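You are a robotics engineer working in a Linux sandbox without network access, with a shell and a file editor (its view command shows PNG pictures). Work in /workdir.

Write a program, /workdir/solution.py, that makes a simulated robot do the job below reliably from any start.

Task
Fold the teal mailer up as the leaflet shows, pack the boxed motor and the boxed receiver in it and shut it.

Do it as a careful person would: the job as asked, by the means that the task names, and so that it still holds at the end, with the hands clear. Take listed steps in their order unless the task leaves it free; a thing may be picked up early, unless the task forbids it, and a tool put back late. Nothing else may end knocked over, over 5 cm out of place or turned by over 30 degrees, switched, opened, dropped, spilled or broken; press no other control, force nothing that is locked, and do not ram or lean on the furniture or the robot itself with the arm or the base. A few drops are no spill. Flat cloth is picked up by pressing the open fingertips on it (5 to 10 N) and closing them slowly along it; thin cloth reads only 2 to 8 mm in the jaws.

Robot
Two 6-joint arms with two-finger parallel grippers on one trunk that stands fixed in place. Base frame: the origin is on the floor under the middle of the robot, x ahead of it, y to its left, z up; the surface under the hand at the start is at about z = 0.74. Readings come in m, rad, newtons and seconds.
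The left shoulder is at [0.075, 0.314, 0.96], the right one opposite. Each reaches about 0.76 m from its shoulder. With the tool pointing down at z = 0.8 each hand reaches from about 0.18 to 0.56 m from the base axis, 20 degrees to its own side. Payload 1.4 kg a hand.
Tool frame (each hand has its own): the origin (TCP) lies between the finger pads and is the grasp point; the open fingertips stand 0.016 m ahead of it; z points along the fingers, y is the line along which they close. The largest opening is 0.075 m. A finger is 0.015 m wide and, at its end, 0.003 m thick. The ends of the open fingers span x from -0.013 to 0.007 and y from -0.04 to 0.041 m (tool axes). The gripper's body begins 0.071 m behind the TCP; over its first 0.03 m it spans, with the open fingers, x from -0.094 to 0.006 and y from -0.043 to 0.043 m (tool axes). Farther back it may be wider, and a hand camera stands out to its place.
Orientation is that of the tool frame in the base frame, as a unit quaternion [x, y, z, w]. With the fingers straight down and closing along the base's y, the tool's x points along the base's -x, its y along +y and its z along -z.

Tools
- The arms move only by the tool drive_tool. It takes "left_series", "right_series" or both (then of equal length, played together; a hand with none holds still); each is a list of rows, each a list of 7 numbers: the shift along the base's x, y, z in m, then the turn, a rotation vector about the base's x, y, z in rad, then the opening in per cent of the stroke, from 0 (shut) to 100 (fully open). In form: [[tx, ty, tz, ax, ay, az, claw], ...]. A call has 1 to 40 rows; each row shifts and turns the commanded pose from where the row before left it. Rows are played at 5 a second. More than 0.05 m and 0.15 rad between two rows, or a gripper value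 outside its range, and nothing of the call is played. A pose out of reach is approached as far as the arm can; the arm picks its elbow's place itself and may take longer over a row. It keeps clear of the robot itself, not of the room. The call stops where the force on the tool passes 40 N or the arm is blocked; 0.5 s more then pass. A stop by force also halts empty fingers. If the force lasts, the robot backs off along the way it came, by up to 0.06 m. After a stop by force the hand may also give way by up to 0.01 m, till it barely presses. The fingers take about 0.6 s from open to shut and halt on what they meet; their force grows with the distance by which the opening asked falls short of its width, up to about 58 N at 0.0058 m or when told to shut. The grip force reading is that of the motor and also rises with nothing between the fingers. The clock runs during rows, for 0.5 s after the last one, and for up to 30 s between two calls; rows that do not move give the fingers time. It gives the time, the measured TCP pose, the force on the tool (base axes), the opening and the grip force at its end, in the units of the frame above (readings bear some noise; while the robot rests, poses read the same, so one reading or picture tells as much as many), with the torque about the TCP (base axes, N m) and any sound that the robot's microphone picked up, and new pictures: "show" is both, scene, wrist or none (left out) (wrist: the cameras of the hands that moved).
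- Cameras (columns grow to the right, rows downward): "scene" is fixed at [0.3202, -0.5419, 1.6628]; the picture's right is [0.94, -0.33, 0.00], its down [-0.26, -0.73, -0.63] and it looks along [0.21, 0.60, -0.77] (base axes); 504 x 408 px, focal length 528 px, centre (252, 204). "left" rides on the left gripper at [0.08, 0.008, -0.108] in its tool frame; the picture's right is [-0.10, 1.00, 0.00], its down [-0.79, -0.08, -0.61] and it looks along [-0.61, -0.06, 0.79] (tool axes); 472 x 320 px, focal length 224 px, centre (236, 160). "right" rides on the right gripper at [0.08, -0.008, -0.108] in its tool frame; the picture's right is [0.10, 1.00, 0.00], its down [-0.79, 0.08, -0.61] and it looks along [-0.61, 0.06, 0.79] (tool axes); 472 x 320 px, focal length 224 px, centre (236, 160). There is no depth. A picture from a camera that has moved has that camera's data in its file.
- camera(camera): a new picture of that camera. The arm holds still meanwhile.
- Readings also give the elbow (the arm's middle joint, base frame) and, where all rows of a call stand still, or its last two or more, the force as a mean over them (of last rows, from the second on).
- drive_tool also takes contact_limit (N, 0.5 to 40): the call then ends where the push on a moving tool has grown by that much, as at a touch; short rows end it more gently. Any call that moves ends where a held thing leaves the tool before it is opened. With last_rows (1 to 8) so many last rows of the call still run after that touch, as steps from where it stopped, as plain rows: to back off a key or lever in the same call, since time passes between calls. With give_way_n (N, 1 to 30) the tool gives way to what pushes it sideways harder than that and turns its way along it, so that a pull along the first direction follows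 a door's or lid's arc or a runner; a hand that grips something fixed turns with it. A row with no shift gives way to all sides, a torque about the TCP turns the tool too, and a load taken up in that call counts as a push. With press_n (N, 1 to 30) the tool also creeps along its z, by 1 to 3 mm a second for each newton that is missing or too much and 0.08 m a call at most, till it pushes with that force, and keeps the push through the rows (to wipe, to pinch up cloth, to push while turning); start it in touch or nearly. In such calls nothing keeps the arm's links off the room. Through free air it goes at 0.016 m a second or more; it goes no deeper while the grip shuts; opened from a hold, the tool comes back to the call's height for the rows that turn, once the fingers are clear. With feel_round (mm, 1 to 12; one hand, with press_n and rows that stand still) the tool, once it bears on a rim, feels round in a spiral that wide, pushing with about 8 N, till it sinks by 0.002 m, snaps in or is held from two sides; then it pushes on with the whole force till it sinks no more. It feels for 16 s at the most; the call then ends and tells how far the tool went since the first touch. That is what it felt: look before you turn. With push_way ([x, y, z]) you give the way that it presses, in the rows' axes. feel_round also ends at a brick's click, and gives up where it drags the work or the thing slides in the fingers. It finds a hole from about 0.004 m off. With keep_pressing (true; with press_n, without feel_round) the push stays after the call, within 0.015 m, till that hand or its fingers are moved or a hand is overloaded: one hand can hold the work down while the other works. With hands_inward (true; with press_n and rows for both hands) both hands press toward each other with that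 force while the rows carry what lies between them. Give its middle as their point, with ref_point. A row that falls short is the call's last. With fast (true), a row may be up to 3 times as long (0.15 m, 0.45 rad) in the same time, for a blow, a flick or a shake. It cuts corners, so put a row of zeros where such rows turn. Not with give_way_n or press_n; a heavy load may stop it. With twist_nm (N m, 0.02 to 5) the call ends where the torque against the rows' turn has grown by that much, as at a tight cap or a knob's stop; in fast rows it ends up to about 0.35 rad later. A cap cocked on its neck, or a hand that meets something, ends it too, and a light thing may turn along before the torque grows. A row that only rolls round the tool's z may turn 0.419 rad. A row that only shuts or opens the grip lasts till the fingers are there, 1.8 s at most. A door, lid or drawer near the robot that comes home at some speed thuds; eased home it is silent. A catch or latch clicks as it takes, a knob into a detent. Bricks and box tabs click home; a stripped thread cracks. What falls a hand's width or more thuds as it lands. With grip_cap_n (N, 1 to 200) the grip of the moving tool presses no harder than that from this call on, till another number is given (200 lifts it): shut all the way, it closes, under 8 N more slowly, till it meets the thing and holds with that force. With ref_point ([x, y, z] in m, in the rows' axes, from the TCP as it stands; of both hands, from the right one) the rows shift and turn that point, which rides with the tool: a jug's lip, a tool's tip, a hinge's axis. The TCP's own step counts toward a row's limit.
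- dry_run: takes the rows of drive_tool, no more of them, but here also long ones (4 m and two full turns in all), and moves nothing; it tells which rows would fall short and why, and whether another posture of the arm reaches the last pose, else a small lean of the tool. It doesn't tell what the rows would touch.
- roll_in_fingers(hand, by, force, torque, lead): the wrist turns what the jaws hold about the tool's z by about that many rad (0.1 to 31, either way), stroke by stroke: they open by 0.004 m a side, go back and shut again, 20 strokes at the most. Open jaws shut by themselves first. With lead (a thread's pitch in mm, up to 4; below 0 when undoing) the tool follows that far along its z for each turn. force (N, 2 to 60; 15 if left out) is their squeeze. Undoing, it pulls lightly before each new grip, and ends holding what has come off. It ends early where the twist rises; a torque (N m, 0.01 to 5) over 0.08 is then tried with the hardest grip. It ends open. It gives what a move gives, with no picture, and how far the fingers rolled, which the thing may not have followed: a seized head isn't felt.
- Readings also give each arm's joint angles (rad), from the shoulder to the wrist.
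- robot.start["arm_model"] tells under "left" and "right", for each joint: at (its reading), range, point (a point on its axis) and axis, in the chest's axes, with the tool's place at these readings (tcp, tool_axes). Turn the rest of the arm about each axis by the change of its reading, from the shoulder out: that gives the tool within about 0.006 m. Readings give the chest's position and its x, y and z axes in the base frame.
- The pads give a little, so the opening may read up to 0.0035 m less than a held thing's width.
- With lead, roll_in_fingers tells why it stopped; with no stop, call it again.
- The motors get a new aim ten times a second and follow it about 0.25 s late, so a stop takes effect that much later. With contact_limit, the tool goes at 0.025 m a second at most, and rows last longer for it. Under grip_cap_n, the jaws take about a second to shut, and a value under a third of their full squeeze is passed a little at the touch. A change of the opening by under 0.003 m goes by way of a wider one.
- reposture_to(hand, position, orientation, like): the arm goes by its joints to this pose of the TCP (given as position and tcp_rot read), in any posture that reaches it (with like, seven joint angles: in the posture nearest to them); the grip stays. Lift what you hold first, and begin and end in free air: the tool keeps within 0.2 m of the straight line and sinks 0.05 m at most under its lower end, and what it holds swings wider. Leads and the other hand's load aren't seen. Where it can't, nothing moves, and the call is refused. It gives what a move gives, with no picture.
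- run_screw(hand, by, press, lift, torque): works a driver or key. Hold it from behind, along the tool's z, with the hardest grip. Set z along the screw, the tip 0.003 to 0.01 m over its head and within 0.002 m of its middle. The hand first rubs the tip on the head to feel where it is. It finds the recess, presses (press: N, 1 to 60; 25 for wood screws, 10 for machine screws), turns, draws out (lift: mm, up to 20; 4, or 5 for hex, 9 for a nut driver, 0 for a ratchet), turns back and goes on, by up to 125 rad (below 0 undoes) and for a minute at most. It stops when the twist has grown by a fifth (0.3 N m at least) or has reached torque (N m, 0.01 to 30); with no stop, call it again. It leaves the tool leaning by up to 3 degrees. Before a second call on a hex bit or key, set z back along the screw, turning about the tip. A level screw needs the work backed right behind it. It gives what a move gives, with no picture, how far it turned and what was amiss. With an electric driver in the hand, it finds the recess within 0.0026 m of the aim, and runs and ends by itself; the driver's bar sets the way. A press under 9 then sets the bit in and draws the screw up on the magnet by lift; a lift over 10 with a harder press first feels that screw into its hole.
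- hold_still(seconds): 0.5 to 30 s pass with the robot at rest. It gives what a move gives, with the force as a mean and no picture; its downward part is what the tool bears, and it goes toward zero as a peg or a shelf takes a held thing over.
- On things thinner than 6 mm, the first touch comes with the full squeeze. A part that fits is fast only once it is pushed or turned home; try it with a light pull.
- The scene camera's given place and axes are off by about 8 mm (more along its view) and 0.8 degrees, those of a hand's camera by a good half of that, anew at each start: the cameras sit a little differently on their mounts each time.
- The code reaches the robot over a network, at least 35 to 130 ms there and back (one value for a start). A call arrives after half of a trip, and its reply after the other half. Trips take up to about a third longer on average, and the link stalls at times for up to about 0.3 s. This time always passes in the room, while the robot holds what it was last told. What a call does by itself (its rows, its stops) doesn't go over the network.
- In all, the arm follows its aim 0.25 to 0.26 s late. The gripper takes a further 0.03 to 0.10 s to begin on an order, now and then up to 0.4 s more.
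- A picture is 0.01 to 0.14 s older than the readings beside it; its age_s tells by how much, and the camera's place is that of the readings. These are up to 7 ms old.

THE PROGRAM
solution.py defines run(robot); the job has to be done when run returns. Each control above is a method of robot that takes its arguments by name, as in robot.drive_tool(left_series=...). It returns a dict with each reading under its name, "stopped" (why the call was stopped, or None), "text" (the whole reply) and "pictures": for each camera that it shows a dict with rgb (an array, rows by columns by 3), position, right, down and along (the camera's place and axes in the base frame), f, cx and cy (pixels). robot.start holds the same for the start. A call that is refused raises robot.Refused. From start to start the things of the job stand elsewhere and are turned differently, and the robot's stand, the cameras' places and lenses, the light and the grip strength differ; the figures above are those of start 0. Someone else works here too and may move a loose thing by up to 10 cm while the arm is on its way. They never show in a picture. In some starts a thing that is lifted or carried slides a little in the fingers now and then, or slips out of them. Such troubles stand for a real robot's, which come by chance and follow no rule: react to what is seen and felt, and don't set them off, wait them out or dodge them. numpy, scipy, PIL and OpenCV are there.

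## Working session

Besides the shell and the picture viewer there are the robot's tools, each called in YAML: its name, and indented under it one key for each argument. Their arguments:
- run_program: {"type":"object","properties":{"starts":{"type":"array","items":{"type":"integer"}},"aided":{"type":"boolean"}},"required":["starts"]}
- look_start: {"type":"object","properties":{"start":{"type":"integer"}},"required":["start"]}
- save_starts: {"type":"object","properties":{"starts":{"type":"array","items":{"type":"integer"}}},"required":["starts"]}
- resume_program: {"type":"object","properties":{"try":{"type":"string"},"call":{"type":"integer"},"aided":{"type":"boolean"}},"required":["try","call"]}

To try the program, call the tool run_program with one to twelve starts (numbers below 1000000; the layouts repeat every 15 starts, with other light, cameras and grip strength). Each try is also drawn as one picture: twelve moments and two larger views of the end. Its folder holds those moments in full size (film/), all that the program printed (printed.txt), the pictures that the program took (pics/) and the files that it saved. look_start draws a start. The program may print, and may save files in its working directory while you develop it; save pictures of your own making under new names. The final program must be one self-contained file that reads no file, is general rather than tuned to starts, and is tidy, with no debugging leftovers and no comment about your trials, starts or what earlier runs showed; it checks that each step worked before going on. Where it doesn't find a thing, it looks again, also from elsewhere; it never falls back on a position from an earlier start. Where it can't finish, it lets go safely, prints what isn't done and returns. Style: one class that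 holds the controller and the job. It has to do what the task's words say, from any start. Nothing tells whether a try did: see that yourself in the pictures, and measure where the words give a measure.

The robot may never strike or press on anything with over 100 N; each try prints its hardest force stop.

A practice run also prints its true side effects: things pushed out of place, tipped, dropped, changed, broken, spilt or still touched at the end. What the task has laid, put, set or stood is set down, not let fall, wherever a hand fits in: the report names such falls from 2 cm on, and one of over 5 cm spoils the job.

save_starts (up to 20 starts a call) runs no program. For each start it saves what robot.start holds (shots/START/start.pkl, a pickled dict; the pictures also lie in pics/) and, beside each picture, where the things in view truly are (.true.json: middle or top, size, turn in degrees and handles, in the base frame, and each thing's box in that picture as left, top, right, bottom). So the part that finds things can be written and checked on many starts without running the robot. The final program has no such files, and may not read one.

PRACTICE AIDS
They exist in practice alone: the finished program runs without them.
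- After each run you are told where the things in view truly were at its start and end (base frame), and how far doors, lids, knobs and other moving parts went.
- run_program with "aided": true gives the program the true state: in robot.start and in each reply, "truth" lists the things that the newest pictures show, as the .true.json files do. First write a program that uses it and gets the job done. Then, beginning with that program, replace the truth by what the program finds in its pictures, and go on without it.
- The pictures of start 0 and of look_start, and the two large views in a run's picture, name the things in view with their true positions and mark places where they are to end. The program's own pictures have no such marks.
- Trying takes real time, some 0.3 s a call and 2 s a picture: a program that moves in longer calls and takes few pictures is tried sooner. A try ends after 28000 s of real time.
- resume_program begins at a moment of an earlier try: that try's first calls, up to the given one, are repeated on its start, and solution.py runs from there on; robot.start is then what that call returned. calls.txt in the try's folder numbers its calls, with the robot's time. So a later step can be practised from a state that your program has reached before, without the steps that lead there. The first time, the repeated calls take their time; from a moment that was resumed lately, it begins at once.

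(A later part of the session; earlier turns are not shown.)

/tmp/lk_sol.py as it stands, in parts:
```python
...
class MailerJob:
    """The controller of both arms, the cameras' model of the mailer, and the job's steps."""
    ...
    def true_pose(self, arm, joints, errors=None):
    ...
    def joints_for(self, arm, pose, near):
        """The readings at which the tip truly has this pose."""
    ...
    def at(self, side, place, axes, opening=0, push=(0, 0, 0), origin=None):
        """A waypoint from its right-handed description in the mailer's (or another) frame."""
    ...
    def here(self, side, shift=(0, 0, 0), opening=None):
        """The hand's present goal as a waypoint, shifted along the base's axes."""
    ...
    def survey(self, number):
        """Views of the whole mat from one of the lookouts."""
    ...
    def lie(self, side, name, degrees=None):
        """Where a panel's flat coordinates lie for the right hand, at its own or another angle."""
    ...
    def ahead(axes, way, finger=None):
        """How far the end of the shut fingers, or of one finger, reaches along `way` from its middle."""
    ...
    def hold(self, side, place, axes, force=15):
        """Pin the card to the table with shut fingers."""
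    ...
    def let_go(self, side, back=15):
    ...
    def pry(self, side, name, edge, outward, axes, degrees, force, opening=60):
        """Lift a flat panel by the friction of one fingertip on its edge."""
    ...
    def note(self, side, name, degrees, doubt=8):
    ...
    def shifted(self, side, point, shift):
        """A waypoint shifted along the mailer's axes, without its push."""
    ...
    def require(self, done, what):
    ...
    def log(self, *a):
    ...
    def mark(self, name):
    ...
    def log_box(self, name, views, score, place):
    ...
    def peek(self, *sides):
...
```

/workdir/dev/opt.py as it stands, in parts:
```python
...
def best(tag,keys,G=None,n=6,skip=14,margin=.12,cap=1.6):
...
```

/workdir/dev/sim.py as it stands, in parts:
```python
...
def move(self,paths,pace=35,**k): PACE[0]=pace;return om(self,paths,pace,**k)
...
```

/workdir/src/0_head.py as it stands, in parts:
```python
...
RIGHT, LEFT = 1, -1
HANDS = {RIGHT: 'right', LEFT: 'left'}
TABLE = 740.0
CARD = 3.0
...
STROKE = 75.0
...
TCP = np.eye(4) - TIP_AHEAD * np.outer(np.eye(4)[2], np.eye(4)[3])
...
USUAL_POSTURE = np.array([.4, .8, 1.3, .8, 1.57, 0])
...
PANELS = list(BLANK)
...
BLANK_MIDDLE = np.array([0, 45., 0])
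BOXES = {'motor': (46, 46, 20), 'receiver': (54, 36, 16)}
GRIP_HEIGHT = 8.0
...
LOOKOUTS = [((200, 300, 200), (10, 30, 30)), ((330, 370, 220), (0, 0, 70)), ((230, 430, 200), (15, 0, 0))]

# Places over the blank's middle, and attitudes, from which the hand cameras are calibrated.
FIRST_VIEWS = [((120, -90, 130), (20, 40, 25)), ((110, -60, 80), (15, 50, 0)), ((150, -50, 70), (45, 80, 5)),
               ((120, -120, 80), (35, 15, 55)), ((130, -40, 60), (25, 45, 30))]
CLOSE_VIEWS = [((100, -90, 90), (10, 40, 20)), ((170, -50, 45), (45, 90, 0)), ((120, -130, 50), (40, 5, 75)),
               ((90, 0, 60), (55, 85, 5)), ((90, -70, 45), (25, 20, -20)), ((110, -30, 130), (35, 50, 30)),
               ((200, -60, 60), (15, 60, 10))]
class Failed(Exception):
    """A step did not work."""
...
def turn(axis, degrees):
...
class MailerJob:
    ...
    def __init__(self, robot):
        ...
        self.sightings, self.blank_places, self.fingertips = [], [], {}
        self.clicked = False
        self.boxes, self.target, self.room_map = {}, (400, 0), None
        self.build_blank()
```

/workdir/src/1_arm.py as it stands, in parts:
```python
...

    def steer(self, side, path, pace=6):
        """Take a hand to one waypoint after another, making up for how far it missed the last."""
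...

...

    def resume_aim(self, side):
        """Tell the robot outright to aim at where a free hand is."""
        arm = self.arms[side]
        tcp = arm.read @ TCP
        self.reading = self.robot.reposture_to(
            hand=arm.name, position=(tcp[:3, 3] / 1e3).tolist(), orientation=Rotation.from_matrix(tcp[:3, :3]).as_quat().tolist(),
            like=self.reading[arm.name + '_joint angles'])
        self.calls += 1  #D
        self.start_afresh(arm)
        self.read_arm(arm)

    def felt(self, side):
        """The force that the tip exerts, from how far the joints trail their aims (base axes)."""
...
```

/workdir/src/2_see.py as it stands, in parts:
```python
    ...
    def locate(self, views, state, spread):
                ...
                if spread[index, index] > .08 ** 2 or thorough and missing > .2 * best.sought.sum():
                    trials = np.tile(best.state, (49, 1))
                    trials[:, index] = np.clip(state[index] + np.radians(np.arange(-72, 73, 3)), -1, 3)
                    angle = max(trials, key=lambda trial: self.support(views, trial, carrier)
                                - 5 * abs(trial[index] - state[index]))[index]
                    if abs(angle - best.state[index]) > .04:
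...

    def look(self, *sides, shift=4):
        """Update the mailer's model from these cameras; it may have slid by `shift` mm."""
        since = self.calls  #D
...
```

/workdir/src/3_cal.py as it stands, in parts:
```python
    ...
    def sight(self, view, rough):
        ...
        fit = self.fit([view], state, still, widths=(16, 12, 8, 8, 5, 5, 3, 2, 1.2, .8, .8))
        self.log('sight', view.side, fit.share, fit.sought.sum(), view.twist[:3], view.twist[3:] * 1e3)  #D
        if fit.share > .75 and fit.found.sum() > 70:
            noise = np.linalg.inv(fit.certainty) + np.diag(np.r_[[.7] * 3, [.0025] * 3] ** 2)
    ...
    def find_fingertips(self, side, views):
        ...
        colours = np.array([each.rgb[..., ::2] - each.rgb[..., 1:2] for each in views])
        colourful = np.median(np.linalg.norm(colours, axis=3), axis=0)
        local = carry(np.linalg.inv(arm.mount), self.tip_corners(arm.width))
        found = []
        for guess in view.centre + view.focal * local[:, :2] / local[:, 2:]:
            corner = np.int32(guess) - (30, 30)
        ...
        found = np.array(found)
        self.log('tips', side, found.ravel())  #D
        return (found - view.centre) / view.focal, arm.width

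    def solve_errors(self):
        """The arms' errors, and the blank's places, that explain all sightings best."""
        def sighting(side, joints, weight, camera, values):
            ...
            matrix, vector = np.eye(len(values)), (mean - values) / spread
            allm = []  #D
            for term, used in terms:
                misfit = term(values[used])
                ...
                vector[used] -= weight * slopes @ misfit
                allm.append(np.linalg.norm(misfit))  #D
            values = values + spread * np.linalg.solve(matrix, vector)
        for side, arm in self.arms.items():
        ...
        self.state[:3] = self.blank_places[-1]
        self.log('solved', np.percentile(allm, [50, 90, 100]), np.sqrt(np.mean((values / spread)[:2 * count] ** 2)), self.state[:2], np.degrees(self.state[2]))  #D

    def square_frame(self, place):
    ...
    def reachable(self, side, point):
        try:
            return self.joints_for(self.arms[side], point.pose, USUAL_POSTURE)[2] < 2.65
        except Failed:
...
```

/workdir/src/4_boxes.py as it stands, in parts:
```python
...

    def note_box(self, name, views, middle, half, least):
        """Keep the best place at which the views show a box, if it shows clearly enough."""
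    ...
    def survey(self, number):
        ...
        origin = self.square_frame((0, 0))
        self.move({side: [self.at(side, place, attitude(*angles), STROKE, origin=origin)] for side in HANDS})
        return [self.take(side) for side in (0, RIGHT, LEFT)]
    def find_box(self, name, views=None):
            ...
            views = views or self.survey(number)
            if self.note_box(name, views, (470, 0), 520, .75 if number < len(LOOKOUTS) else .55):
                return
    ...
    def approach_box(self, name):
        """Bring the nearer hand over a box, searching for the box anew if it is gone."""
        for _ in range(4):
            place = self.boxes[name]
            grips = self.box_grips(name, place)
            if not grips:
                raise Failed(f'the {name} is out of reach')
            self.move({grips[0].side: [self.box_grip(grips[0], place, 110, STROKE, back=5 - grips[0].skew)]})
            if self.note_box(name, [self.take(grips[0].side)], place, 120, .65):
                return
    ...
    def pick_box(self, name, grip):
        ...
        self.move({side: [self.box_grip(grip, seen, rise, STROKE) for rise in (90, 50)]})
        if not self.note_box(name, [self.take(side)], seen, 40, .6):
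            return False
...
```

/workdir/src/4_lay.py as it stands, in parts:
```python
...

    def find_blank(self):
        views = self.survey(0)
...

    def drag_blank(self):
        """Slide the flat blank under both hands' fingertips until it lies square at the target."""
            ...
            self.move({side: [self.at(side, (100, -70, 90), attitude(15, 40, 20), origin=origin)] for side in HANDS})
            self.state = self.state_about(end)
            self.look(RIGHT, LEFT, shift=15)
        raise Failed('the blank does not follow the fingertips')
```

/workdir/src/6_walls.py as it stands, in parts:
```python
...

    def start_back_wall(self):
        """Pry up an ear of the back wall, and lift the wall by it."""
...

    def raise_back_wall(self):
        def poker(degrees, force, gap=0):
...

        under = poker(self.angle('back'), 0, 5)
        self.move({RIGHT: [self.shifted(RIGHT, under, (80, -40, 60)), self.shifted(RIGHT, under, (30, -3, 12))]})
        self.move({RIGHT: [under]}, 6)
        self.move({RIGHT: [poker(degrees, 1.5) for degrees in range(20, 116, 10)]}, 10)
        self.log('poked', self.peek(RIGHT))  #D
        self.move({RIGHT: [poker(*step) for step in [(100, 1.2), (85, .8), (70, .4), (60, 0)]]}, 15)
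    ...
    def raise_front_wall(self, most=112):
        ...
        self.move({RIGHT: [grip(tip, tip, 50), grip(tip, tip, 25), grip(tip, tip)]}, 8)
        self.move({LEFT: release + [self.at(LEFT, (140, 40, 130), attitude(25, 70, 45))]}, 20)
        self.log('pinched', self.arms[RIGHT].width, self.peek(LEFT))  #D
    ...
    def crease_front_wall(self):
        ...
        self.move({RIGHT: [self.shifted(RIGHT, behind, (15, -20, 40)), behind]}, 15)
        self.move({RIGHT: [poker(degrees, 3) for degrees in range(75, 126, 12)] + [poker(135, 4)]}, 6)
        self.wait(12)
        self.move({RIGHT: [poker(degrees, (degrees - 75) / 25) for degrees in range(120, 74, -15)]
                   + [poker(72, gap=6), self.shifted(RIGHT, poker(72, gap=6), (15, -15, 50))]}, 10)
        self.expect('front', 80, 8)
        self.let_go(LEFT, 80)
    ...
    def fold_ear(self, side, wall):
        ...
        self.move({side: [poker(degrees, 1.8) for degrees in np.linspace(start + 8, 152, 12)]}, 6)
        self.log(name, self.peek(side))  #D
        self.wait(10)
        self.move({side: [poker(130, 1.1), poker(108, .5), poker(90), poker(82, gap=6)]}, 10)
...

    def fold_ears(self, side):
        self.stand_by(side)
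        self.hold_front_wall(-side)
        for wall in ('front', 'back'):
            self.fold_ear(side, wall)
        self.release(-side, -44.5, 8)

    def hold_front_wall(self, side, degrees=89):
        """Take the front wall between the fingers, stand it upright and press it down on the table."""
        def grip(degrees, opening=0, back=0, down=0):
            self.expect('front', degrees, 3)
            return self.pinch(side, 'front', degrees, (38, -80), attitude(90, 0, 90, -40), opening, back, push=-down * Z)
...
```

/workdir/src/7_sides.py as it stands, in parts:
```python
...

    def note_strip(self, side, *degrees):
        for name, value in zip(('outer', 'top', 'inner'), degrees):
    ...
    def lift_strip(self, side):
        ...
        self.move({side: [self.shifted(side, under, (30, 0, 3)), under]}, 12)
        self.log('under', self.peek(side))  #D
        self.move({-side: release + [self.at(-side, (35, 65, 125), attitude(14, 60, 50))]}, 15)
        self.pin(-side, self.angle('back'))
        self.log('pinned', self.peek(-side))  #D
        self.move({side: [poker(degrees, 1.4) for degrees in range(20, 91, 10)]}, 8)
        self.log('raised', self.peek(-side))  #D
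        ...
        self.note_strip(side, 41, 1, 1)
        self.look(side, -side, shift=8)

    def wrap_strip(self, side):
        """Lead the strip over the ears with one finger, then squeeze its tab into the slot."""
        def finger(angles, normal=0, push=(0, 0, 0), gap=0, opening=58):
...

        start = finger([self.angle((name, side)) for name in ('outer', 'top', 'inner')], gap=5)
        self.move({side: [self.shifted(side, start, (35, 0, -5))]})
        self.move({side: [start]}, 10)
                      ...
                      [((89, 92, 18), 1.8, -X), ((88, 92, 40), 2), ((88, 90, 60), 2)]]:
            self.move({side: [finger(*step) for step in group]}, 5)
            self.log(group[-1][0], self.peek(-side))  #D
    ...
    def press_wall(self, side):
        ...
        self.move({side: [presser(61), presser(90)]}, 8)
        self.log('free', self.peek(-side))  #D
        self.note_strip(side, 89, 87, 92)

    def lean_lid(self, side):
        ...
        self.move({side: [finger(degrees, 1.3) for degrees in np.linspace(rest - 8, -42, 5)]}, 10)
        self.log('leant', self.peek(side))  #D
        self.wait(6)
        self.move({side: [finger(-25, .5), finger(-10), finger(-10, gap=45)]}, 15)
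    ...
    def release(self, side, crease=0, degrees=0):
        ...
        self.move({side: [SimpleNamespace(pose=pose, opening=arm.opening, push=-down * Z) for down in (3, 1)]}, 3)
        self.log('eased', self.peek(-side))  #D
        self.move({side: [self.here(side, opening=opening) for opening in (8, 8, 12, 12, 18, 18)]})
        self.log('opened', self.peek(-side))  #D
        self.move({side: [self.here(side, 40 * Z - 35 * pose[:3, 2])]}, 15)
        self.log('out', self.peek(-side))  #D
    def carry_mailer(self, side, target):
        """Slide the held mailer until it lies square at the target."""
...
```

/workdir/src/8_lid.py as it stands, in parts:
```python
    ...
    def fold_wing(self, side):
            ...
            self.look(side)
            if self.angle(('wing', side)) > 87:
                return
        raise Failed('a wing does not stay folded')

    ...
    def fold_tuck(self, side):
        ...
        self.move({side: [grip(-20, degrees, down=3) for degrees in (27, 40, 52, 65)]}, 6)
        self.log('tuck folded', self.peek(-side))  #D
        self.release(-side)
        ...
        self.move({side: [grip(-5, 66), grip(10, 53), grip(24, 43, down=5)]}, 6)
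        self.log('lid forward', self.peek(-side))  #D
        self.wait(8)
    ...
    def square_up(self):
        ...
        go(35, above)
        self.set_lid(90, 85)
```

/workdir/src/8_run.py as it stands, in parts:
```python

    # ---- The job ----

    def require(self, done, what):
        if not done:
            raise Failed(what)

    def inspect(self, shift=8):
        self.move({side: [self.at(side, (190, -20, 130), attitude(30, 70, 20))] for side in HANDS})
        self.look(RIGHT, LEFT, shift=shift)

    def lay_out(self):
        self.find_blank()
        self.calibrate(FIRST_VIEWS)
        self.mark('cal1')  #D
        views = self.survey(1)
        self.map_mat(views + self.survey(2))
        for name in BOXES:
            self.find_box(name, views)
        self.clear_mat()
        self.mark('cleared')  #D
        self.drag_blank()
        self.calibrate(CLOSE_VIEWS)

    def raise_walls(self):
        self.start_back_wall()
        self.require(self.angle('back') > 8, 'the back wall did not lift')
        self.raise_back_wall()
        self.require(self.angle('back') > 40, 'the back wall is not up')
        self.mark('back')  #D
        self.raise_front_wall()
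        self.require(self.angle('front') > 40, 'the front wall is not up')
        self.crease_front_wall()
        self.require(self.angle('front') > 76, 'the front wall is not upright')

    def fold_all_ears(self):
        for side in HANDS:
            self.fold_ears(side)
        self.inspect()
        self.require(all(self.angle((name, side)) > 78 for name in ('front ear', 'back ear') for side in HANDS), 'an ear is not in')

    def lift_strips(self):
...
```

```bash
cd /workdir/src; cat ed.py; cat > /tmp/e1.py <<'E'
from ed import *
sub('0_head.py',"BOXES = {",'''# Pairs of nooks in the blank's outline (x, y, direction out of it); a fingertip in each holds the blank fast.
NOOKS = [[(side * x, y, 90 + side * (way - 90)) for x, y, way in pair] for side in HANDS
         for pair in [((122, -49, -45), (-122, 49, 135)), ((75, 182, 40), (-122, -49, 225)), ((75, 182, 40), (0, -93, -90))]]
BOXES = {''')
fn('4_lay.py','find_blank','''    def find_blank(self, views=None):
        """Look for the flat blank all over the mat."""
        for number in range(2 * len(LOOKOUTS)):
            views = views or self.survey(number)
            start = self.search(views, np.r_[450, 0, 0, self.state[3:]], 280, range(0, 360, 6))
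            for view in views:
                view.doubt = view.doubt * (1 if self.sightings else 10)
            fit = self.fit(views, start, np.diag(np.r_[100, 100, .01, [1e-6] * (len(PANELS) - 1)]), (16, 12, 8, 5, 3, 2, 1.2, .8))
            self.log('found', fit.state[:2], np.degrees(fit.state[2]), fit.share, fit.sought.sum(), self.peek())  #D
            if fit.share > .6:
                self.state[:3] = fit.state[:3]
                for arm in self.arms.values():
                    arm.goal = self.true_pose(arm, arm.wanted)
                return
            views = None
        raise Failed('the blank is nowhere to be seen')
''')
fn('4_lay.py','drag_blank','''    def in_nook(self, side, nook, axes, middle, gap=0, height=0):
        """A waypoint with the shut fingertips in a nook of the blank, whose middle is at x, y and yaw."""
        seat = carry(self.mailer(self.state_about(middle)), (*nook[:2], 0) + gap * turn(Z, nook[2]) @ X)
        return self.at(side, (height + self.ahead(axes, Z)) * Z - 3 * axes[:, 0], axes, origin=self.square_frame(seat))

    def choose_nooks(self, start, end):
        """Each hand's nook and attitude for a stroke, so that the hands stay side by side."""
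        def slant(pair):
            line = np.arctan2(pair[0][1] - pair[1][1], pair[0][0] - pair[1][0])
            return max(abs(wrap(line + middle[2] + np.pi / 2, 2 * np.pi)) for middle in (start, end))

        for pair in sorted((pair[::order] for pair in NOOKS for order in (1, -1)), key=slant)[:3]:
            holds = {side: (nook, axes) for side, nook in zip(HANDS, pair)
                     for axes in (attitude(16, 90, 0, -32), attitude(0, 90, 0, -8), attitude(8, 90, 0, -18))
                     if all(self.reachable(side, self.in_nook(side, nook, axes, middle, 14, height))
                            for middle in (start, end) for height in (0, 50))}
            if len(holds) == 2 and slant(pair) < 1.1:
                return holds
        return None

    def slide_blank(self):
        """Take the flat blank between both hands' fingertips and slide it a stroke towards the target."""
        def finger(side, share, gap, height=0, down=0, squeeze=0, drag=0):
            point, soon, inner = (self.in_nook(side, *holds[side], start + (end - start) * (share + later), gap - deeper, height)
                                  for later, deeper in ((0, 0), (.01, 0), (0, 1)))
            way, inward = ((other.pose - point.pose)[:3, 3] for other in (soon, inner))
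            point.push = drag * way / (np.linalg.norm(way) + .01) + squeeze * inward - down * Z
            return point

        def go(pace, *steps):
            self.move({side: [finger(side, *step) for step in steps] for side in HANDS}, pace)

        start, goal = self.next_stroke(self.state)
        for part in ((1, 1, 1), (1, 1, .5), (1, 1, 0), (.5, .5, 0)):
            end = start + (goal - start) * part
            holds = self.choose_nooks(start, end)
            if holds:
                break
        self.require(holds, 'the blank is out of reach')
        self.log('stroke', start, end, [h[0] for h in holds.values()])  #D
        go(35, (0, 14, 50), (0, 14, 10))
        go(4, (0, 14, 0), (0, 14, 0, 3.5), (0, 0, 0, 3.5, 2.5))
        go(7, *[(share, 0, 0, 3.5, 1.5, 2) for share in np.linspace(0, 1, 9)[1:]])
        go(5, (1, 0, 0, 2), (1, 10, 0, 1, -1), (1, 14, 15))
        origin = self.square_frame(end)
        self.move({side: [self.here(side, 35 * Z), self.at(side, (100, -70, 100), attitude(20, 40, 20), origin=origin)] for side in HANDS})
        self.find_blank([self.take(side) for side in HANDS])

    def laid_square(self):
        start, end = self.next_stroke(self.state)
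        return abs(end[2] - start[2]) < .06 and np.linalg.norm(end[:2] - start[:2]) < 10
''')
sub('3_cal.py',"return self.joints_for(self.arms[side], point.pose, USUAL_POSTURE)[2] < 2.65","return .5 < self.joints_for(self.arms[side], point.pose, USUAL_POSTURE)[2] < 2.65")
sub('3_cal.py',"colourful = np.median(np.linalg.norm(colours, axis=3), axis=0)","colourful = np.sort(np.linalg.norm(colours, axis=3), axis=0)[-(len(views) + 1) // 2:].mean(0)")
sub('3_cal.py',"""        found = []
        for guess in view.centre + view.focal * local[:, :2] / local[:, 2:]:""","""        found, guesses = [], view.centre + view.focal * local[:, :2] / local[:, 2:]
        for guess in guesses:""")
sub('3_cal.py',"""        self.log('tips', side, found.ravel())  #D
""","""        self.log('tips', side, found.ravel(), np.diff(found - guesses, axis=0))  #D
        if (np.abs(np.diff(found - guesses, axis=0)) > (10, 4)).any():
            return None
""")
sub('2_see.py',"- 5 * abs(trial[index] - state[index]))","- 15 * abs(trial[index] - state[index]))")
E
PYTHONPATH=/workdir/src:$PYTHONPATH python3 /tmp/e1.py; cat ../dev/sim.py
```

```text
import re
def sub(path,old,new):
    s=open(path).read();assert s.count(old)==1,(path,old,s.count(old));open(path,'w').write(s.replace(old,new))
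def fn(path,name,new):
    "replace a def (method or function) by name"
    s=open(path).read()
    m=re.search(r'^( *)(@staticmethod\n *)?def '+name+r'\(',s,re.M);assert m,name
    ind=m.group(1);e=re.compile(r'\n\n+(?= {0,%d}\S)'%len(ind)).search(s,m.end())
    end=e.start()+1 if e else len(s.rstrip('\n'))+1
    open(path,'w').write(s[:m.start()]+new.strip('\n')+'\n'+s[end:] if new.strip() else s[:m.start()]+s[end:].lstrip('\n'))
#!/usr/bin/env python3
"""dry-run solution.py offline on a fake robot that goes where it is told (finds unreachable poses and crashes)"""
import sys,os,pickle,glob,numpy as np,runpy,traceback
from scipy.spatial.transform import Rotation
os.makedirs('/tmp/sim',exist_ok=True);os.chdir('/tmp/sim')
G=runpy.run_path('/workdir/solution.py');MJ=G['MailerJob']
st=pickle.load(open('/workdir/shots/3/start.pkl','rb'))
class Rb:
    start=st;t=0
    def drive_tool(s,**k):
        s.t+=.2*max(len(v) for n,v in k.items() if n.endswith('series'))+.7
        return dict(st,stopped=None,text='',time_s=s.t)
    def hold_still(s,**k): return dict(st,stopped=None,text='',time_s=s.t)
def read_arm(self,arm):
    if not hasattr(arm,'wanted'): return old(self,arm)
    arm.joints=arm.wanted;arm.read=self.chain(arm,arm.joints)[0];arm.width=max(arm.opening,2.5)
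old=MJ.read_arm;MJ.read_arm=read_arm
MJ.true_angles=lambda s,k:{p:99 for p in G['PANELS']}
MJ.peek=lambda s,*a:'';MJ.look=lambda s,*a,**k:True;MJ.mark=lambda s,n:None
def trace(self,paths):
    for a in self.arms.values():
        if not hasattr(a,'rows'): a.rows=[(a.wanted,self.solve(a,a.aim,a.wanted)[0],a.opening)]
    rows=[a.rows if a.side in paths else a.rows[-1:] for a in self.arms.values()]
    n=max(map(len,rows));g=[];m=[]
    for i in sorted({*range(0,n,2),n-1}):
        r=[x[min(i,len(x)-1)] for x in rows]
        for a,x in zip(self.arms.values(),r): a.width=x[2]
        g.append([self.gap([x[k] for x in r]) for k in (0,1)]+[i])
    g=np.array(g);w=[]
    for a,rr in zip(self.arms.values(),rows):
        if a.side in paths:
            q=np.array([x[k] for x in rr for k in (0,1)]);mg=np.minimum(q-a.limits[:,0],np.minimum(a.limits[:,1],[9,9,2.75,9,9,9])-q).min(0)
            if mg.min()<.12: w.append(f'{a.name[0]}J{mg.argmin()+1} {mg.min():.2f}')
    for k,nm in enumerate(('GAP','AIMGAP')):
        if g[:,k].min()<(12,22)[k]: w.append(f'{nm} {g[:,k].min():.0f}@{g[g[:,k].argmin(),2]:.0f}/{n}')
    if PACE[0]>=12 or os.environ.get('C'):
        import cv2
        if not DT: DT.extend(cv2.distanceTransform(np.uint8(self.panel_map!=i+1),cv2.DIST_L2,5)/2 for i in range(len(G['PANELS'])))
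        F=np.linalg.inv(self.panel_frames(self.state)[0])
        for a,rr in zip(self.arms.values(),rows):
            if a.side not in paths: continue
            best={}
            for i,x in enumerate(rr):
                c=self.cloud(x[2]);c=c[c[:,2]<-10];P=G['carry'](self.true_pose(a,x[0]),c)
                v=P[:,2].min()-740
                if v<best.get('table',(3,))[0]: best['table']=(v,i,0)
                for k,f in enumerate(F):
                    L=G['carry'](f,P);cell=np.clip((L[:,:2]+(210,110))*2,0,(839,719));ex=np.linalg.norm(cell/2-(210,110)-L[:,:2],axis=1);cell=cell.astype(int)
                    d=np.hypot(DT[k][cell[:,1],cell[:,0]]+ex,L[:,2]-1.5)-1.5;need=np.minimum(-c[:,2]*.12,10);j=(d-need).argmin();nm=self.short(G['PANELS'][k])
                    if d[j]-need[j]<0 and d[j]<best.get(nm,(99,))[0]: best[nm]=(d[j],i,-c[j,2])
            w+=[f'{a.name[0]}:{k}{v[0]:.0f}@{v[1]}/{len(rr)}s{v[2]:.0f}' for k,v in best.items()]
    for a,rr in zip(self.arms.values(),rows):
        if a.side in paths:
            B=[self.body(a,x[k]) for x in rr[::2]+rr[-1:] for k in (0,1)]
            r=min(min(np.hypot(*b[0][:,:2].T).min(),np.hypot(*b[1][:,:2].T).min()-36) for b in B)
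            if r<float(os.environ.get('R',192)): w.append(f'{a.name[0]}BODY {r:.0f} J3 {max(x[1][2] for x in rr):.2f}')
    if os.environ.get('V'): print(self.calls,g.round().tolist())
    if w: print(self.calls,[f'{f.name}:{f.lineno}' for f in traceback.extract_stack()[-6:-3] if 'solution' in f.filename],*w)
MJ.trace=trace
DT=[];PACE=[0];om=MJ.move
def move(self,paths,pace=35,**k): PACE[0]=pace;return om(self,paths,pace,**k)
MJ.move=move
MJ.log=lambda s,*a:print(*a) if a and a[0]=='UNREACH' else None
r=Rb()
try: G['run'](r);print('ok t=%.0f'%r.t)
except Exception: print(getattr(MJ,'unreach',''),traceback.format_exc(limit=-5)[-900:])
```

```bash
cd /workdir/src; python3 - <<'E'
from ed import *
sub('0_head.py',"((120, -120, 80), (35, 15, 55))","((130, -120, 80), (35, 15, 55))")
sub('0_head.py',"((120, -130, 50), (40, 5, 75))","((135, -130, 50), (40, 5, 75))")
sub('0_head.py',"\n# Places over the blank's middle,","""# Places in the mailer's frame, and attitudes, from which it is inspected.
INSPECTIONS = [((190, -20, 130), (30, 70, 20)), ((150, -80, 190), (20, 40, 20)), ((200, 10, 210), (15, 70, 50))]
# Places over the blank's middle,""")
sub('0_head.py',"        self.clicked = False\n","        self.clicked, self.latched, self.tries = False, set(), 0\n")
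sub('0_head.py',"import re\n","import re\nfrom contextlib import suppress\n")
sub('3_cal.py',"""            allm = []  #D
""","""            worst = 0
""")
sub('3_cal.py',"                allm.append(np.linalg.norm(misfit))  #D\n","                worst = max(worst, np.linalg.norm(misfit))\n")
sub('3_cal.py',"np.percentile(allm, [50, 90, 100]), np.sqrt(np.mean((values / spread)[:2 * count] ** 2)), self.state[:2], np.degrees(self.state[2]))  #D\n",
 "worst, np.sqrt(np.mean((values / spread)[:2 * count] ** 2)), self.state[:2], np.degrees(self.state[2]))  #D\n        return worst\n")
sub('3_cal.py','that explain all sightings best."""','that explain all sightings best. Gives the worst misfit."""')
fn('3_cal.py','calibrate','''    def gather_sightings(self, viewpoints):
        origin = self.square_frame(carry(self.mailer(), BLANK_MIDDLE))
        self.sightings.append([])
        self.blank_places.append(self.state[:3].copy())
        views = {side: [] for side in HANDS}
        for number, (place, angles) in enumerate(viewpoints):
            points = {side: self.at(side, place, attitude(*angles), STROKE, origin=origin) for side in HANDS}
            points = {side: [point] for side, point in points.items() if self.reachable(side, point)}
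            self.travel(points)
            for side in points:
                views[side].append(self.take(side))
                self.sight(views[side][-1], rough=len(views[side]) < 3)
            if number < 2:
                self.solve_errors()
        for side in HANDS:
            if len(views[side]) > 2 and not self.fingertips.get(side):
                self.fingertips[side] = self.find_fingertips(side, views[side])

    def calibrate(self, viewpoints):
        """Look at the flat blank from several places and learn where hands and cameras truly are."""
        errors, fingertips = [arm.errors for arm in self.arms.values()], dict(self.fingertips)
        for tolerance in (5, 5, 8):
            self.gather_sightings(viewpoints)
            if self.solve_errors() < tolerance and all(sum(seen[0] == side for seen in self.sightings[-1]) > 1 for side in HANDS):
                break
            del self.sightings[-1], self.blank_places[-1]
            self.arms[RIGHT].errors, self.arms[LEFT].errors = errors
            self.fingertips = dict(fingertips)
            self.find_blank()
        else:
            raise Failed('the hand cameras do not agree on where the blank is')
        view = self.take(0)
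        view.doubt = np.r_[[12] * 3, [.015] * 3]
        if self.fit([view], self.state, np.eye(len(self.state)) * 1e-10).share > .6:
            self.scene_error = self.scene_error + view.twist
''')
sub('3_cal.py',"        self.log('sight', view.side, fit.share, fit.sought.sum(), view.twist[:3], view.twist[3:] * 1e3)  #D\n",
 "        if fit.share < .85: self.log('sight', view.side, fit.share, fit.sought.sum(), view.twist[:3], view.twist[3:] * 1e3)  #D\n")
sub('1_arm.py',"    def steer(",'''    def travel(self, paths):
        """Take free hands through waypoints, or as near to them as they get."""
        try:
            if paths:
                self.move(paths)
        except Failed:
            for side in paths:
                self.resume_aim(side)

    def steer(''')
fn('1_arm.py','resume_aim','''    def resume_aim(self, side):
        """Tell the robot outright to aim at where a free hand is."""
        arm = self.arms[side]
        tcp = arm.read @ TCP
        with suppress(self.robot.Refused):
            self.calls += 1  #D
            self.reading = self.robot.reposture_to(
                hand=arm.name, position=(tcp[:3, 3] / 1e3).tolist(), like=self.reading[arm.name + '_joint angles'],
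                orientation=Rotation.from_matrix(tcp[:3, :3]).as_quat().tolist())
            self.start_afresh(arm)
            self.read_arm(arm)
''')
sub('2_see.py',"""        for arm in self.arms.values():
            arm.goal = self.true_pose(arm, arm.wanted)
""","""        for arm in self.arms.values():
            arm.goal = self.true_pose(arm, arm.wanted)
        self.require(fit.share > .4 or fit.sought.sum() < 100, 'the mailer is not as it should be')
        return fit.share > .55
""")
sub('2_see.py','it may have slid by `shift` mm."""','it may have slid by `shift` mm. Tells whether they showed it."""')
sub('4_boxes.py',"        self.move({side: [self.at(side, place, attitude(*angles), STROKE, origin=origin)] for side in HANDS})","        self.travel({side: [self.at(side, place, attitude(*angles), STROKE, origin=origin)] for side in HANDS})")
fn('4_boxes.py','note_box','''    def note_box(self, name, views, middle, half, least, bonus=0):
        """Keep the best place at which the views show a box, if clearly enough; the expected place has a bonus."""
        found = [(score + bonus * (np.linalg.norm(place[:2] - middle[:2]) < 12), place)
                 for view in views for score, place in self.spot_box(view, name, middle, half)]
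        score, place = max(found, key=lambda pair: pair[0], default=(0, None))
        self.log_box(name, views, score, place)  #D
        if score > least:
            self.boxes[name] = place
        return score > least
''')
sub('4_boxes.py',"""        for _ in range(4):
            place = self.boxes[name]
            grips = self.box_grips(name, place)
            if not grips:
                raise Failed(f'the {name} is out of reach')
            self.move({grips[0].side: [self.box_grip(grips[0], place, 110, STROKE, back=5 - grips[0].skew)]})
            if self.note_box(name, [self.take(grips[0].side)], place, 120, .65):""","""        for number in range(4):
            place = self.boxes[name]
            grips = self.box_grips(name, place)
            self.require(grips, f'the {name} is out of reach')
            grip = grips[number * len(grips) // 4]
            self.travel({grip.side: [self.box_grip(grip, place, 110, STROKE, back=5 - grip.skew)]})
            if self.note_box(name, [self.take(grip.side)], place, 120, .65, .25):""")
sub('4_boxes.py',"seen, 40, .6):","seen, 40, .6, .3):")
sub('4_boxes.py',"views, (470, 0), 520,","views, np.array([470, 0]), 520,")

# walls
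s=open('6_walls.py').read()
a=s.index("    def start_back_wall");b=s.index("    def raise_back_wall")
s=s[:a]+'''    def lift_back_ear(self):
        """Pry up the right ear of the back wall."""
        self.hold(LEFT, (10, 20, CARD), attitude(35, 70, 10), 16)
        self.pry(RIGHT, 'back ear', (119, 68, 0), X, attitude(8, 90, 0, -18), 48, 5 + (0, -1, 1)[self.tries % 3])
        self.note(RIGHT, 'back ear', 11)
        self.move({RIGHT: [self.at(RIGHT, (160, 72, 45), attitude(48, 90, 0, 5), 24)]})
        self.look(RIGHT)
        self.let_go(LEFT, 30)

    def start_back_wall(self):
        """Take the raised ear between the fingers, and lift the back wall by it."""
        axes = attitude(48, 90, 0, 5)
        above = axes[:, 1] * np.sign(axes[2, 1]) * 13

        def scoop(x, z, push=0):
            return self.at(RIGHT, (x, 72, z) + above, axes, 24, -push * X)

        def grip(degrees, opening, back=0):
            self.expect('back', degrees, 5)
            place = carry(self.lie(RIGHT, 'back ear', 42), (97, 72, CARD / 2))
            tool = turn(X, degrees) @ axes
            return self.at(RIGHT, place - back * tool[:, 2], tool, opening)

        self.move({RIGHT: [self.at(RIGHT, (160, 72, 45), axes, 24)]})
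        self.hold(LEFT, (-30, 15, CARD), attitude(48, 0, 90), 18)
        self.move({RIGHT: [scoop(140, 22), scoop(126, 4)]})
        self.move({RIGHT: [scoop(102, 3, 1.5)]}, 4)
        self.move({RIGHT: [grip(0, 10), grip(0, 0)]}, 3)
        self.move({RIGHT: [grip(degrees, 0) for degrees in (10, 20, 30, 40)]}, 5)
        self.move({RIGHT: [grip(20, 0), grip(20, 20), grip(20, 20, 45)]}, 6)
        self.note(RIGHT, 'back ear', 21)
        self.expect('back', 15, 6)
        self.look(RIGHT)
        self.let_go(LEFT, 30)

'''+s[b:]
open('6_walls.py','w').write(s)
sub('6_walls.py',"""        self.move({RIGHT: [self.shifted(RIGHT, under, (80, -40, 60)), self.shifted(RIGHT, under, (30, -3, 12))]})
""","""        self.move({RIGHT: [self.shifted(RIGHT, under, (80, -40, 60))]})
        self.hold(LEFT, (-30, 15, CARD), attitude(48, 0, 90), 18)
        self.move({RIGHT: [self.shifted(RIGHT, under, (30, -3, 12))]})
""")
sub('6_walls.py',"        self.move({RIGHT: [poker(degrees, 1.5) for degrees in range(20, 116, 10)]}, 10)\n",
"        self.move({RIGHT: [poker(degrees, 1.5) for degrees in np.linspace(start + 5, 112, 10)]}, 10)\n        self.wait(.5 + 4 * self.tries)\n")
sub('6_walls.py',"        under = poker(self.angle('back'), 0, 5)\n","        start = self.angle('back')\n        under = poker(start, 0, 5)\n")
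sub('6_walls.py',"        self.move({LEFT: release + ","        self.require(self.arms[RIGHT].width > 1.2, 'the fingers missed the front wall')\n        self.move({LEFT: release + ")
sub('6_walls.py',"+ [poker(135, 4)]}, 6)\n        self.wait(12)\n","+ [poker(132, 4), poker(141, 6 + 1.5 * self.tries)]}, 6)\n        self.log('creased', self.peek(LEFT))  #D\n        self.wait(12)\n")
sub('6_walls.py',"self.move({RIGHT: [poker(degrees, (degrees - 75) / 25) for degrees in range(120, 74, -15)]\n                   + [poker(72, gap=6), self.shifted(RIGHT, poker(72, gap=6), (15, -15, 50))]}, 10)\n        self.expect('front', 80, 8)",
"self.move({RIGHT: [poker(degrees, (degrees - 80) / 25) for degrees in range(125, 79, -15)]\n                   + [poker(76, gap=6), self.shifted(RIGHT, poker(76, gap=6), (15, -15, 50))]}, 10)\n        self.expect('front', 83, 8)")
fn('6_walls.py','fold_ears','''    def fold_ears(self, side):
        rest = self.angle('front')
        self.stand_by(side)
        self.hold_front_wall(-side)
        for wall in ('front', 'back'):
            if self.angle((wall + ' ear', side)) < 75:
                self.fold_ear(side, wall)
        self.release(-side, -44.5, 89 - rest)
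        self.expect('front', rest, 5)
        self.inspect()
''')
sub('6_walls.py',"        self.log(name, self.peek(side))  #D\n","")
# sides
sub('7_sides.py',"        self.log('under', self.peek(side))  #D\n","")
sub('7_sides.py',"        self.log('pinned', self.peek(-side))  #D\n","")
sub('7_sides.py',"        self.look(side, -side, shift=8)\n","        self.look(side, -side, shift=8)\n        self.let_go(-side, 110)\n        self.inspect()\n")
sub('7_sides.py',"""        self.log('eased', self.peek(-side))  #D
""","")
sub('7_sides.py',"""        self.log('opened', self.peek(-side))  #D
""","")
sub('7_sides.py',"""        self.log('out', self.peek(-side))  #D
""","\n")
sub('7_sides.py',"""        self.log('free', self.peek(-side))  #D
""","")
sub('7_sides.py',"        self.log('leant', self.peek(side))  #D\n","")
sub('7_sides.py',"        start = finger([self.angle((name, side)) for name in ('outer', 'top', 'inner')], gap=5)\n","        rest = self.strip(side)\n        start = finger(rest, gap=5)\n")
sub('7_sides.py',"[finger(*step) for step in group]","[finger(np.maximum(angles, rest), *step) for angles, *step in group]")
sub('7_sides.py',"    def note_strip(","""    def strip(self, side):
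        return [self.angle((name, side)) for name in ('outer', 'top', 'inner')]

    def note_strip(""")
open('8_run.py','w').write('''
    # ---- The job ----

    @staticmethod
    def require(condition, trouble):
        if not condition:
            raise Failed(trouble)

    def inspect(self, shift=8):
        """Look at the mailer with both hands, from higher up if that does not show it."""
        for number, (place, angles) in enumerate(INSPECTIONS):
            self.travel({side: [self.at(side, place, attitude(*angles))] for side in HANDS})
            with suppress(Failed):
                if self.look(RIGHT, LEFT, *[0][:number], shift=shift * (1 + number)):
                    return
            self.loosen()
        raise Failed('the mailer is not as it should be')

    def loosen(self):
        """Allow for creases that do not stand where they were left."""
        for panel in PANELS[1:]:
            self.expect(panel, self.angle(panel), 8 if abs(self.angle(panel)) > 5 else 2)

    def retreat(self):
        """Let go gently with both hands and draw them back."""
        for side, arm in self.arms.items():
            self.start_afresh(arm) if not arm.force.any() and False else None
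            opening = min(STROKE, arm.width + 14) if arm.opening < arm.width - 1.2 else arm.opening
            for shift in (0 * Z, 0 * Z, 20 * Z - 35 * arm.goal[:3, 2], max(0, TABLE + 80 - arm.goal[2, 3]) * Z):
                with suppress(Failed):
                    self.move({side: [self.here(side, shift, opening)] * 2}, 12, grip_cap_n=200)
        for side in HANDS:
            self.resume_aim(side)

    def recover(self):
        """After a mishap: get clear, see how the mailer is, and right it if it has tipped onto its back."""
        self.retreat()
        self.loosen()
        try:
            self.inspect()
        except Failed:
            if not 30 < self.angle('back') < 65:
                raise
            self.pin(LEFT, self.angle('back'))
            self.let_go(LEFT, 110)
            self.inspect()

    def achieve(self, aim, step, margin, slack=0, tries=4):
        """Repeat a step until its margin is above 0; at the last try, above minus `slack`."""
        for self.tries in range(tries):
            if margin() > 0:
                break
            try:
                step()
            except Failed as trouble:
                print(f'{aim}: {trouble}')
                self.log('TROUBLE', aim, trouble, getattr(MailerJob, 'unreach', '') if 'reach' in str(trouble) else '')  #D
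                self.recover()
            self.log('TRY', aim, self.tries, 'margin %.1f' % margin())  #D
        self.require(margin() > -slack, aim)

    def beyond(self, degrees, *panels):
        """The margin by which some creases all stand beyond an angle."""
        return lambda: min(map(self.angle, panels)) - degrees

    def lay_out(self):
        self.find_blank()
        self.calibrate(FIRST_VIEWS)
        views = self.survey(1)
        self.find_blank(views)
        self.map_mat(views + self.survey(2))
        for name in BOXES:
            self.find_box(name, views)
        self.clear_mat()
        self.mark('cleared')  #D
        self.find_blank()
        self.achieve('lay the blank square', self.slide_blank, self.squareness, 10, 12)
        self.calibrate(CLOSE_VIEWS)

    def begin_back_wall(self):
        if self.squareness() < -15:
            self.slide_blank()
        elif self.angle(('back ear', RIGHT)) < 8:
            self.lift_back_ear()
        else:
            self.start_back_wall()

    def raise_walls(self):
        self.achieve('lift the back wall', self.begin_back_wall, self.beyond(9, 'back'), tries=10)
        self.achieve('raise the back wall', self.raise_back_wall, self.beyond(44, 'back'), 5)
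        self.mark('back')  #D
        self.achieve('raise the front wall', self.raise_front_wall, self.beyond(35, 'front'))
        self.achieve('stand the front wall upright', self.crease_front_wall, self.beyond(81, 'front'), 6, 3)

    def fold_all_ears(self):
        for side, name in HANDS.items():
            self.achieve(f'fold the {name} ears in', partial(self.fold_ears, side),
                         self.beyond(75, ('front ear', side), ('back ear', side)), 15, 3)

    def lift_strips(self):
        for side, name in HANDS.items():
            self.achieve(f'raise the {name} wall', partial(self.lift_strip, side), self.beyond(25, ('outer', side)))

    def close_wall(self, side):
        """Fold a side strip over the ears and into its slot, while the other hand holds the mailer."""
        self.stand_by(side)
        if side == RIGHT:
            self.hold_back_wall(LEFT)
        else:
            self.clamp(RIGHT)
        self.look(side, shift=6)
        if self.angle('lid') > -10:
            self.lean_lid(side)
            self.stand_by(side)
            self.look(side)
        self.wrap_strip(side)
        self.look(side)
        if sum(self.strip(side)) > 235:
            self.press_wall(side)
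        if self.clicked:
            self.latched.add(side)
        self.stand_by(side)
        if side == RIGHT:
            self.release(LEFT, 44.5, -10)
            self.expect('back', 79, 5)
        else:
            self.carry_mailer(RIGHT, (410, 0))
            self.release(RIGHT)
        self.inspect()

    def close_walls(self):
        for side, name in HANDS.items():
            self.achieve(f'lock the {name} wall', partial(self.close_wall, side),
                         lambda: sum(self.strip(side)) - 240 - 100 * (side not in self.latched), tries=3)
            self.mark(name)  #D

    def pack(self):
        slot = LEFT if self.boxes['motor'][1] > self.boxes['receiver'][1] else RIGHT
        self.pack_box('motor', slot)
        self.inspect()
        self.pack_box('receiver', -slot)
        self.inspect()

    def with_front_held(self, step, side):
        """Do a step with one hand while the other holds the front wall."""
        self.hold_front_wall(-side, self.angle('front'))
        self.look(side)
        step(side)
        if self.arms[-side].force.any():
            self.stand_by(side)
            self.release(-side)
        self.inspect()

    def fold_flaps(self):
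        for side, name in HANDS.items():
            self.achieve(f'fold the {name} wing in', partial(self.with_front_held, self.fold_wing, side),
                         self.beyond(86, ('wing', side)), 6, 2)
        self.mark('wings')  #D
        self.achieve('fold the tuck flap', partial(self.with_front_held, self.fold_tuck, LEFT), self.beyond(35, 'tuck'), tries=2)

    def shut_lid(self):
        back = self.back_up(LEFT)
        self.look(RIGHT, shift=3)
        self.close_lid(RIGHT)
        self.move({LEFT: back})
        self.inspect()

    def shut(self):
        self.achieve('shut the lid', self.shut_lid, lambda: self.closing() - 76, tries=3)

    def finish(self):
        self.achieve('square the walls', self.square_up, self.beyond(85, 'front', 'back'), 10, 3)

    def run(self, first=0):
        steps = [self.lay_out, self.raise_walls, self.fold_all_ears, self.lift_strips, self.close_walls,
                 self.pack, self.fold_flaps, self.shut, self.finish]
        for number, step in list(enumerate(steps))[first:]:
            try:
                step()
            except Failed as reason:
                print('Not done:', reason)
                self.log('FAILED', step.__name__, reason, getattr(MailerJob, 'unreach', '') if 'reach' in str(reason) else '')  #D
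                self.retreat()
                break
            self.mark(f's{number + 1}')  #D
        self.log('END', self.peek(RIGHT, LEFT, 0))  #D
''')
sub('8_run.py',"            self.start_afresh(arm) if not arm.force.any() and False else None\n","")
fn('4_lay.py','laid_square','''    def squareness(self):
        """By how many mm the blank lies within its tolerance of the target."""
        start, end = self.next_stroke(self.state)
        return 10 - max(170 * abs(end[2] - start[2]), np.linalg.norm(end[:2] - start[:2]), 30 * (abs(wrap(np.degrees(start[2]) + 90)) > 20))
''')
sub('8_lid.py',"        self.set_lid(90, 85)\n","        self.set_lid(90, 85)\n        self.inspect()\n")
sub('8_lid.py',"""            if self.angle(('wing', side)) > 87:
                return
        raise Failed('a wing does not stay folded')""","""            if self.angle(('wing', side)) > 87:
                return""")
for k in ("'tuck folded'","'lid forward'"): sub('8_lid.py',f"        self.log({k}, self.peek(-side))  #D\n","")
for k in ("'D2'","'E2'"): sub('8_lid.py',f"        self.log({k}, self.peek(side))  #D\n","")
E
./mk.py; cat x/lib.py | head -60
```

```text
def put(j,S,o,t,i):
    j.note(S,'outer',o);j.note(S,'top',t);j.note(S,'inner',i)

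def err(self,side):
    arm=self.arms[side]
    return (self.true_pose(arm, arm.joints)[:3, 3] - arm.goal[:3, 3]) @ self.mailer()[:3, :3]*(side,1,1)

def curl(self, side, y=-21, axes=attitude(9.5,90,-12,-24), opening=45, f=3):
    lower = axes[:, 1] * -np.sign(axes[2, 1]) * (opening / 2 + 1.25)
    offset = X * self.ahead(axes, X, 1) + Z * self.ahead(axes, Z, 1) - lower
    def go(pace, *steps):
        path = []
        for angles, gap, rise, inward, up in steps:
            put(self,side,*angles)
            path.append(self.at(side, carry(self.lie(side,'inner'), (200,y,0)) + offset + gap * X + rise * Z, axes, opening, up * Z - inward * X))
        self.move({side: path}, pace)
        return err(self,side)
    F=(0,0,0)
    for k in range(5):
        go(35, (F, 12, 35, 0, 0), (F, 7, 6, 0, 0))
        self.look(side)
        go(4, (F, 7, 0, 0, 0), (F, 7, 0, 0, -3))
        go(3, (F, 0, 0, 2.5, -3), (F, 0, 0, 4.8, -2.5))
        go(4, (F, 0, 0, f, -1), (F, 0, 0, f, 0),((3,1,1),0,0,f,.3),((6,6,6),0,0,f,.3),((10,10,9),0,0,f,0),((16,12,11),0,0,f,-.4))
        self.log(self.peek(-side))
        go(5,((25,11,10),0,0,2.6,-.7),((36,9,8),0,0,2,-.8))
        self.log(self.peek(-side))
        go(10,((22,3,3),0,0,1,0),((17,0,0),5,0,0,0),((17,0,0),20,15,0,0))
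        self.look(side)
        if self.true_angles(0)['outer',side]+self.true_angles(0)['top',side]>7: break

def twist(j,S,y=-12,depth=40,skew=-20):
    def wp(o,t,i,opening=0,back=0,push=(0,0,0),lift=0):
        put(j,S,o,t,i);E=carry(j.lie(S,'inner'),(200,y,1.5));phi=max(42,o+t+i)
        A=attitude(90-phi,90,0,skew);along=turn(Y,-phi)@X;up=turn(Y,-phi)@Z
        tip=E-(depth-back)*along+up*lift
        return j.at(S,tip,A,opening,push)
    G=(30,6,6);w=26
    def under(opening,dy):
        return j.shifted(S,wp(8,1,1,opening,depth-21,lift=opening/2-1.5),(0,dy-y,0))
    p=j.shifted(S,under(72,5),(80,0,30));put(j,S,0,0,0)
    j.move({S:[p]});j.look(S)
    j.move({-S:[j.at(-S,(40,30,110),attitude(25,55,60))]})
    release=j.tip_up(-S,28,j.angle('back')-5)
    j.move({S:[j.shifted(S,under(72,5),(30,0,2)),under(72,5)]},12);j.log('under',j.peek(S))
    j.move({-S:release},12);j.log('released',j.peek(S))
    j.move({S:[under(w,dy) for w,dy in ((62,5),(52,3),(42,-2),(32,-6))]},12);j.log('lowered',j.peek(S))
    H=attitude(40,85,10);arc=lambda a:carry(np.linalg.inv(j.mailer())@j.tipped(44.5,-a),(28,-6,9))
    j.move({-S:[j.at(-S,(60,10,110),attitude(35,80,10)),j.at(-S,arc(30)-H[:,2]*35,H)]})
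    j.move({-S:[j.at(-S,arc(a),H) for a in (30,20,10,0)]+[j.at(-S,(28,-6,6),H,push=-16*Z)]},6);j.log('pinned',j.peek(-S))
    j.move({S:[wp(18,4,4,w,depth-22,lift=10),wp(*G,w,depth-24,lift=9),wp(*G,w,lift=6),wp(*G,10),wp(*G,0),wp(*G,0)]},5);j.log('pinched',j.peek(-S));assert j.arms[S].width>1
    C=lambda o,c,p:-c*turn(Y,-o)@X+p*turn(Y,-o)@Z
    j.move({S:[wp(35,14,13,push=C(35,5,0)),wp(40,35,12,push=C(40,4,.3))]},6);j.log('top',j.peek(-S))
    j.move({S:[wp(25,70,9,push=C(25,1,0)),wp(3,97,8,push=C(3,0,-1))]},8);j.log('top',j.peek(-S))
    j.move({S:[wp(0,55,2,push=(0,0,-2))]},12)
    j.move({S:[wp(0,45,14,push=(5,0,-20)),wp(0,5,60,push=(4,0,-21))]},6);j.log('pressed',j.peek(-S))
    j.move({S:[wp(0,3,75,push=(0,0,-18)),wp(0,3,90,push=(0,0,-16))]},8);j.log('twisted',j.peek(-S))
    j.move({S:[wp(0,40,55)]+[wp(o,(106-o)/2,(106-o)/2,push=C(o,0,o/40)) for o in (20,40,60,80,100)]},12);j.log('outer',j.peek(-S))
    j.move({S:[wp(75,14,14),wp(50,25,25),wp(50,25,25,30),wp(50,25,25,30),wp(50,25,25,30,depth+10)]},12)
    put(j,S,48,25,25)
```

```bash
cd /workdir/src; python3 - <<'E'
from ed import *
sub('4_lay.py',", 30 * (abs(wrap(np.degrees(start[2]) + 90)) > 20))",")")
sub('2_see.py',"""                    trials = np.tile(best.state, (49, 1))
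                    trials[:, index] = np.clip(state[index] + np.radians(np.arange(-72, 73, 3)), -1, 3)
""","""                    angles = state[index] + np.radians(np.r_[-150:-30:6, -30:30:3, 30:151:6])
                    angles = angles[(angles > -.8) & (angles < 2.8)]
                    trials = np.tile(best.state, (len(angles), 1))
                    trials[:, index] = angles
""")
sub('2_see.py',"- 15 * abs(trial[index] - state[index]))","- min(15 * abs(trial[index] - state[index]), 14))")
sub('4_lay.py',"        self.find_blank([self.take(side) for side in HANDS])\n","        self.state = self.state_about(end)\n        self.find_blank([self.take(side) for side in HANDS])\n")
sub('../dev/sim.py',"    start=st;t=0\n","    start=st;t=0;Refused=KeyError\n    def reposture_to(s,**k): return dict(st,stopped=None,text='',time_s=s.t)\n")
sub('../dev/sim.py',"MJ.log=lambda s,*a:print(*a) if a and a[0]=='UNREACH' else None","MJ.log=lambda s,*a:print(*a) if a and a[0] in ('UNREACH','TROUBLE','FAILED','say') else None")
E
cat > x/dragsim.py <<'E'
def exp(job):
    L=[(445,81,-65),(394,-4,-110),(474,51,-51),(452,-34,-96),(492,-94,-33),(387,44,-79),(404,-28,-74),(313,66,-102),(392,39,8),(472,-129,-139),(391,68,-76),(485,-50,-88),(383,-101,-4),(468,-16,103),(452,-50,-70)]
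    job.room_map=np.full((201,201),300.)
    MailerJob.find_blank=lambda s,v=None:None;MailerJob.take=lambda s,k:None
    for i,(x,y,a) in enumerate(L):
        job.state[:3]=x,y,np.radians(a);job.target=(370 if i==13 else 400,0)
        place,angles=LOOKOUTS[0]
        job.move({side:[job.at(side,place,attitude(*angles),STROKE,origin=job.square_frame((0,0)))] for side in HANDS})
        n=0
        while job.squareness()<0 and n<8:
            job.slide_blank();n+=1
        job.log('say',i,n)
E
./mk.py dragsim.py; R=170 ../dev/sim.py 2>&1 | cut -c1-170 | head -70
```

```text
say 0 1
say 1 1
say 2 1
say 3 1
say 4 1
say 5 1
say 6 1
say 7 1
say 8 2
say 9 1
say 10 1
say 11 1
say 12 2
say 13 3
say 14 1
ok t=317
```

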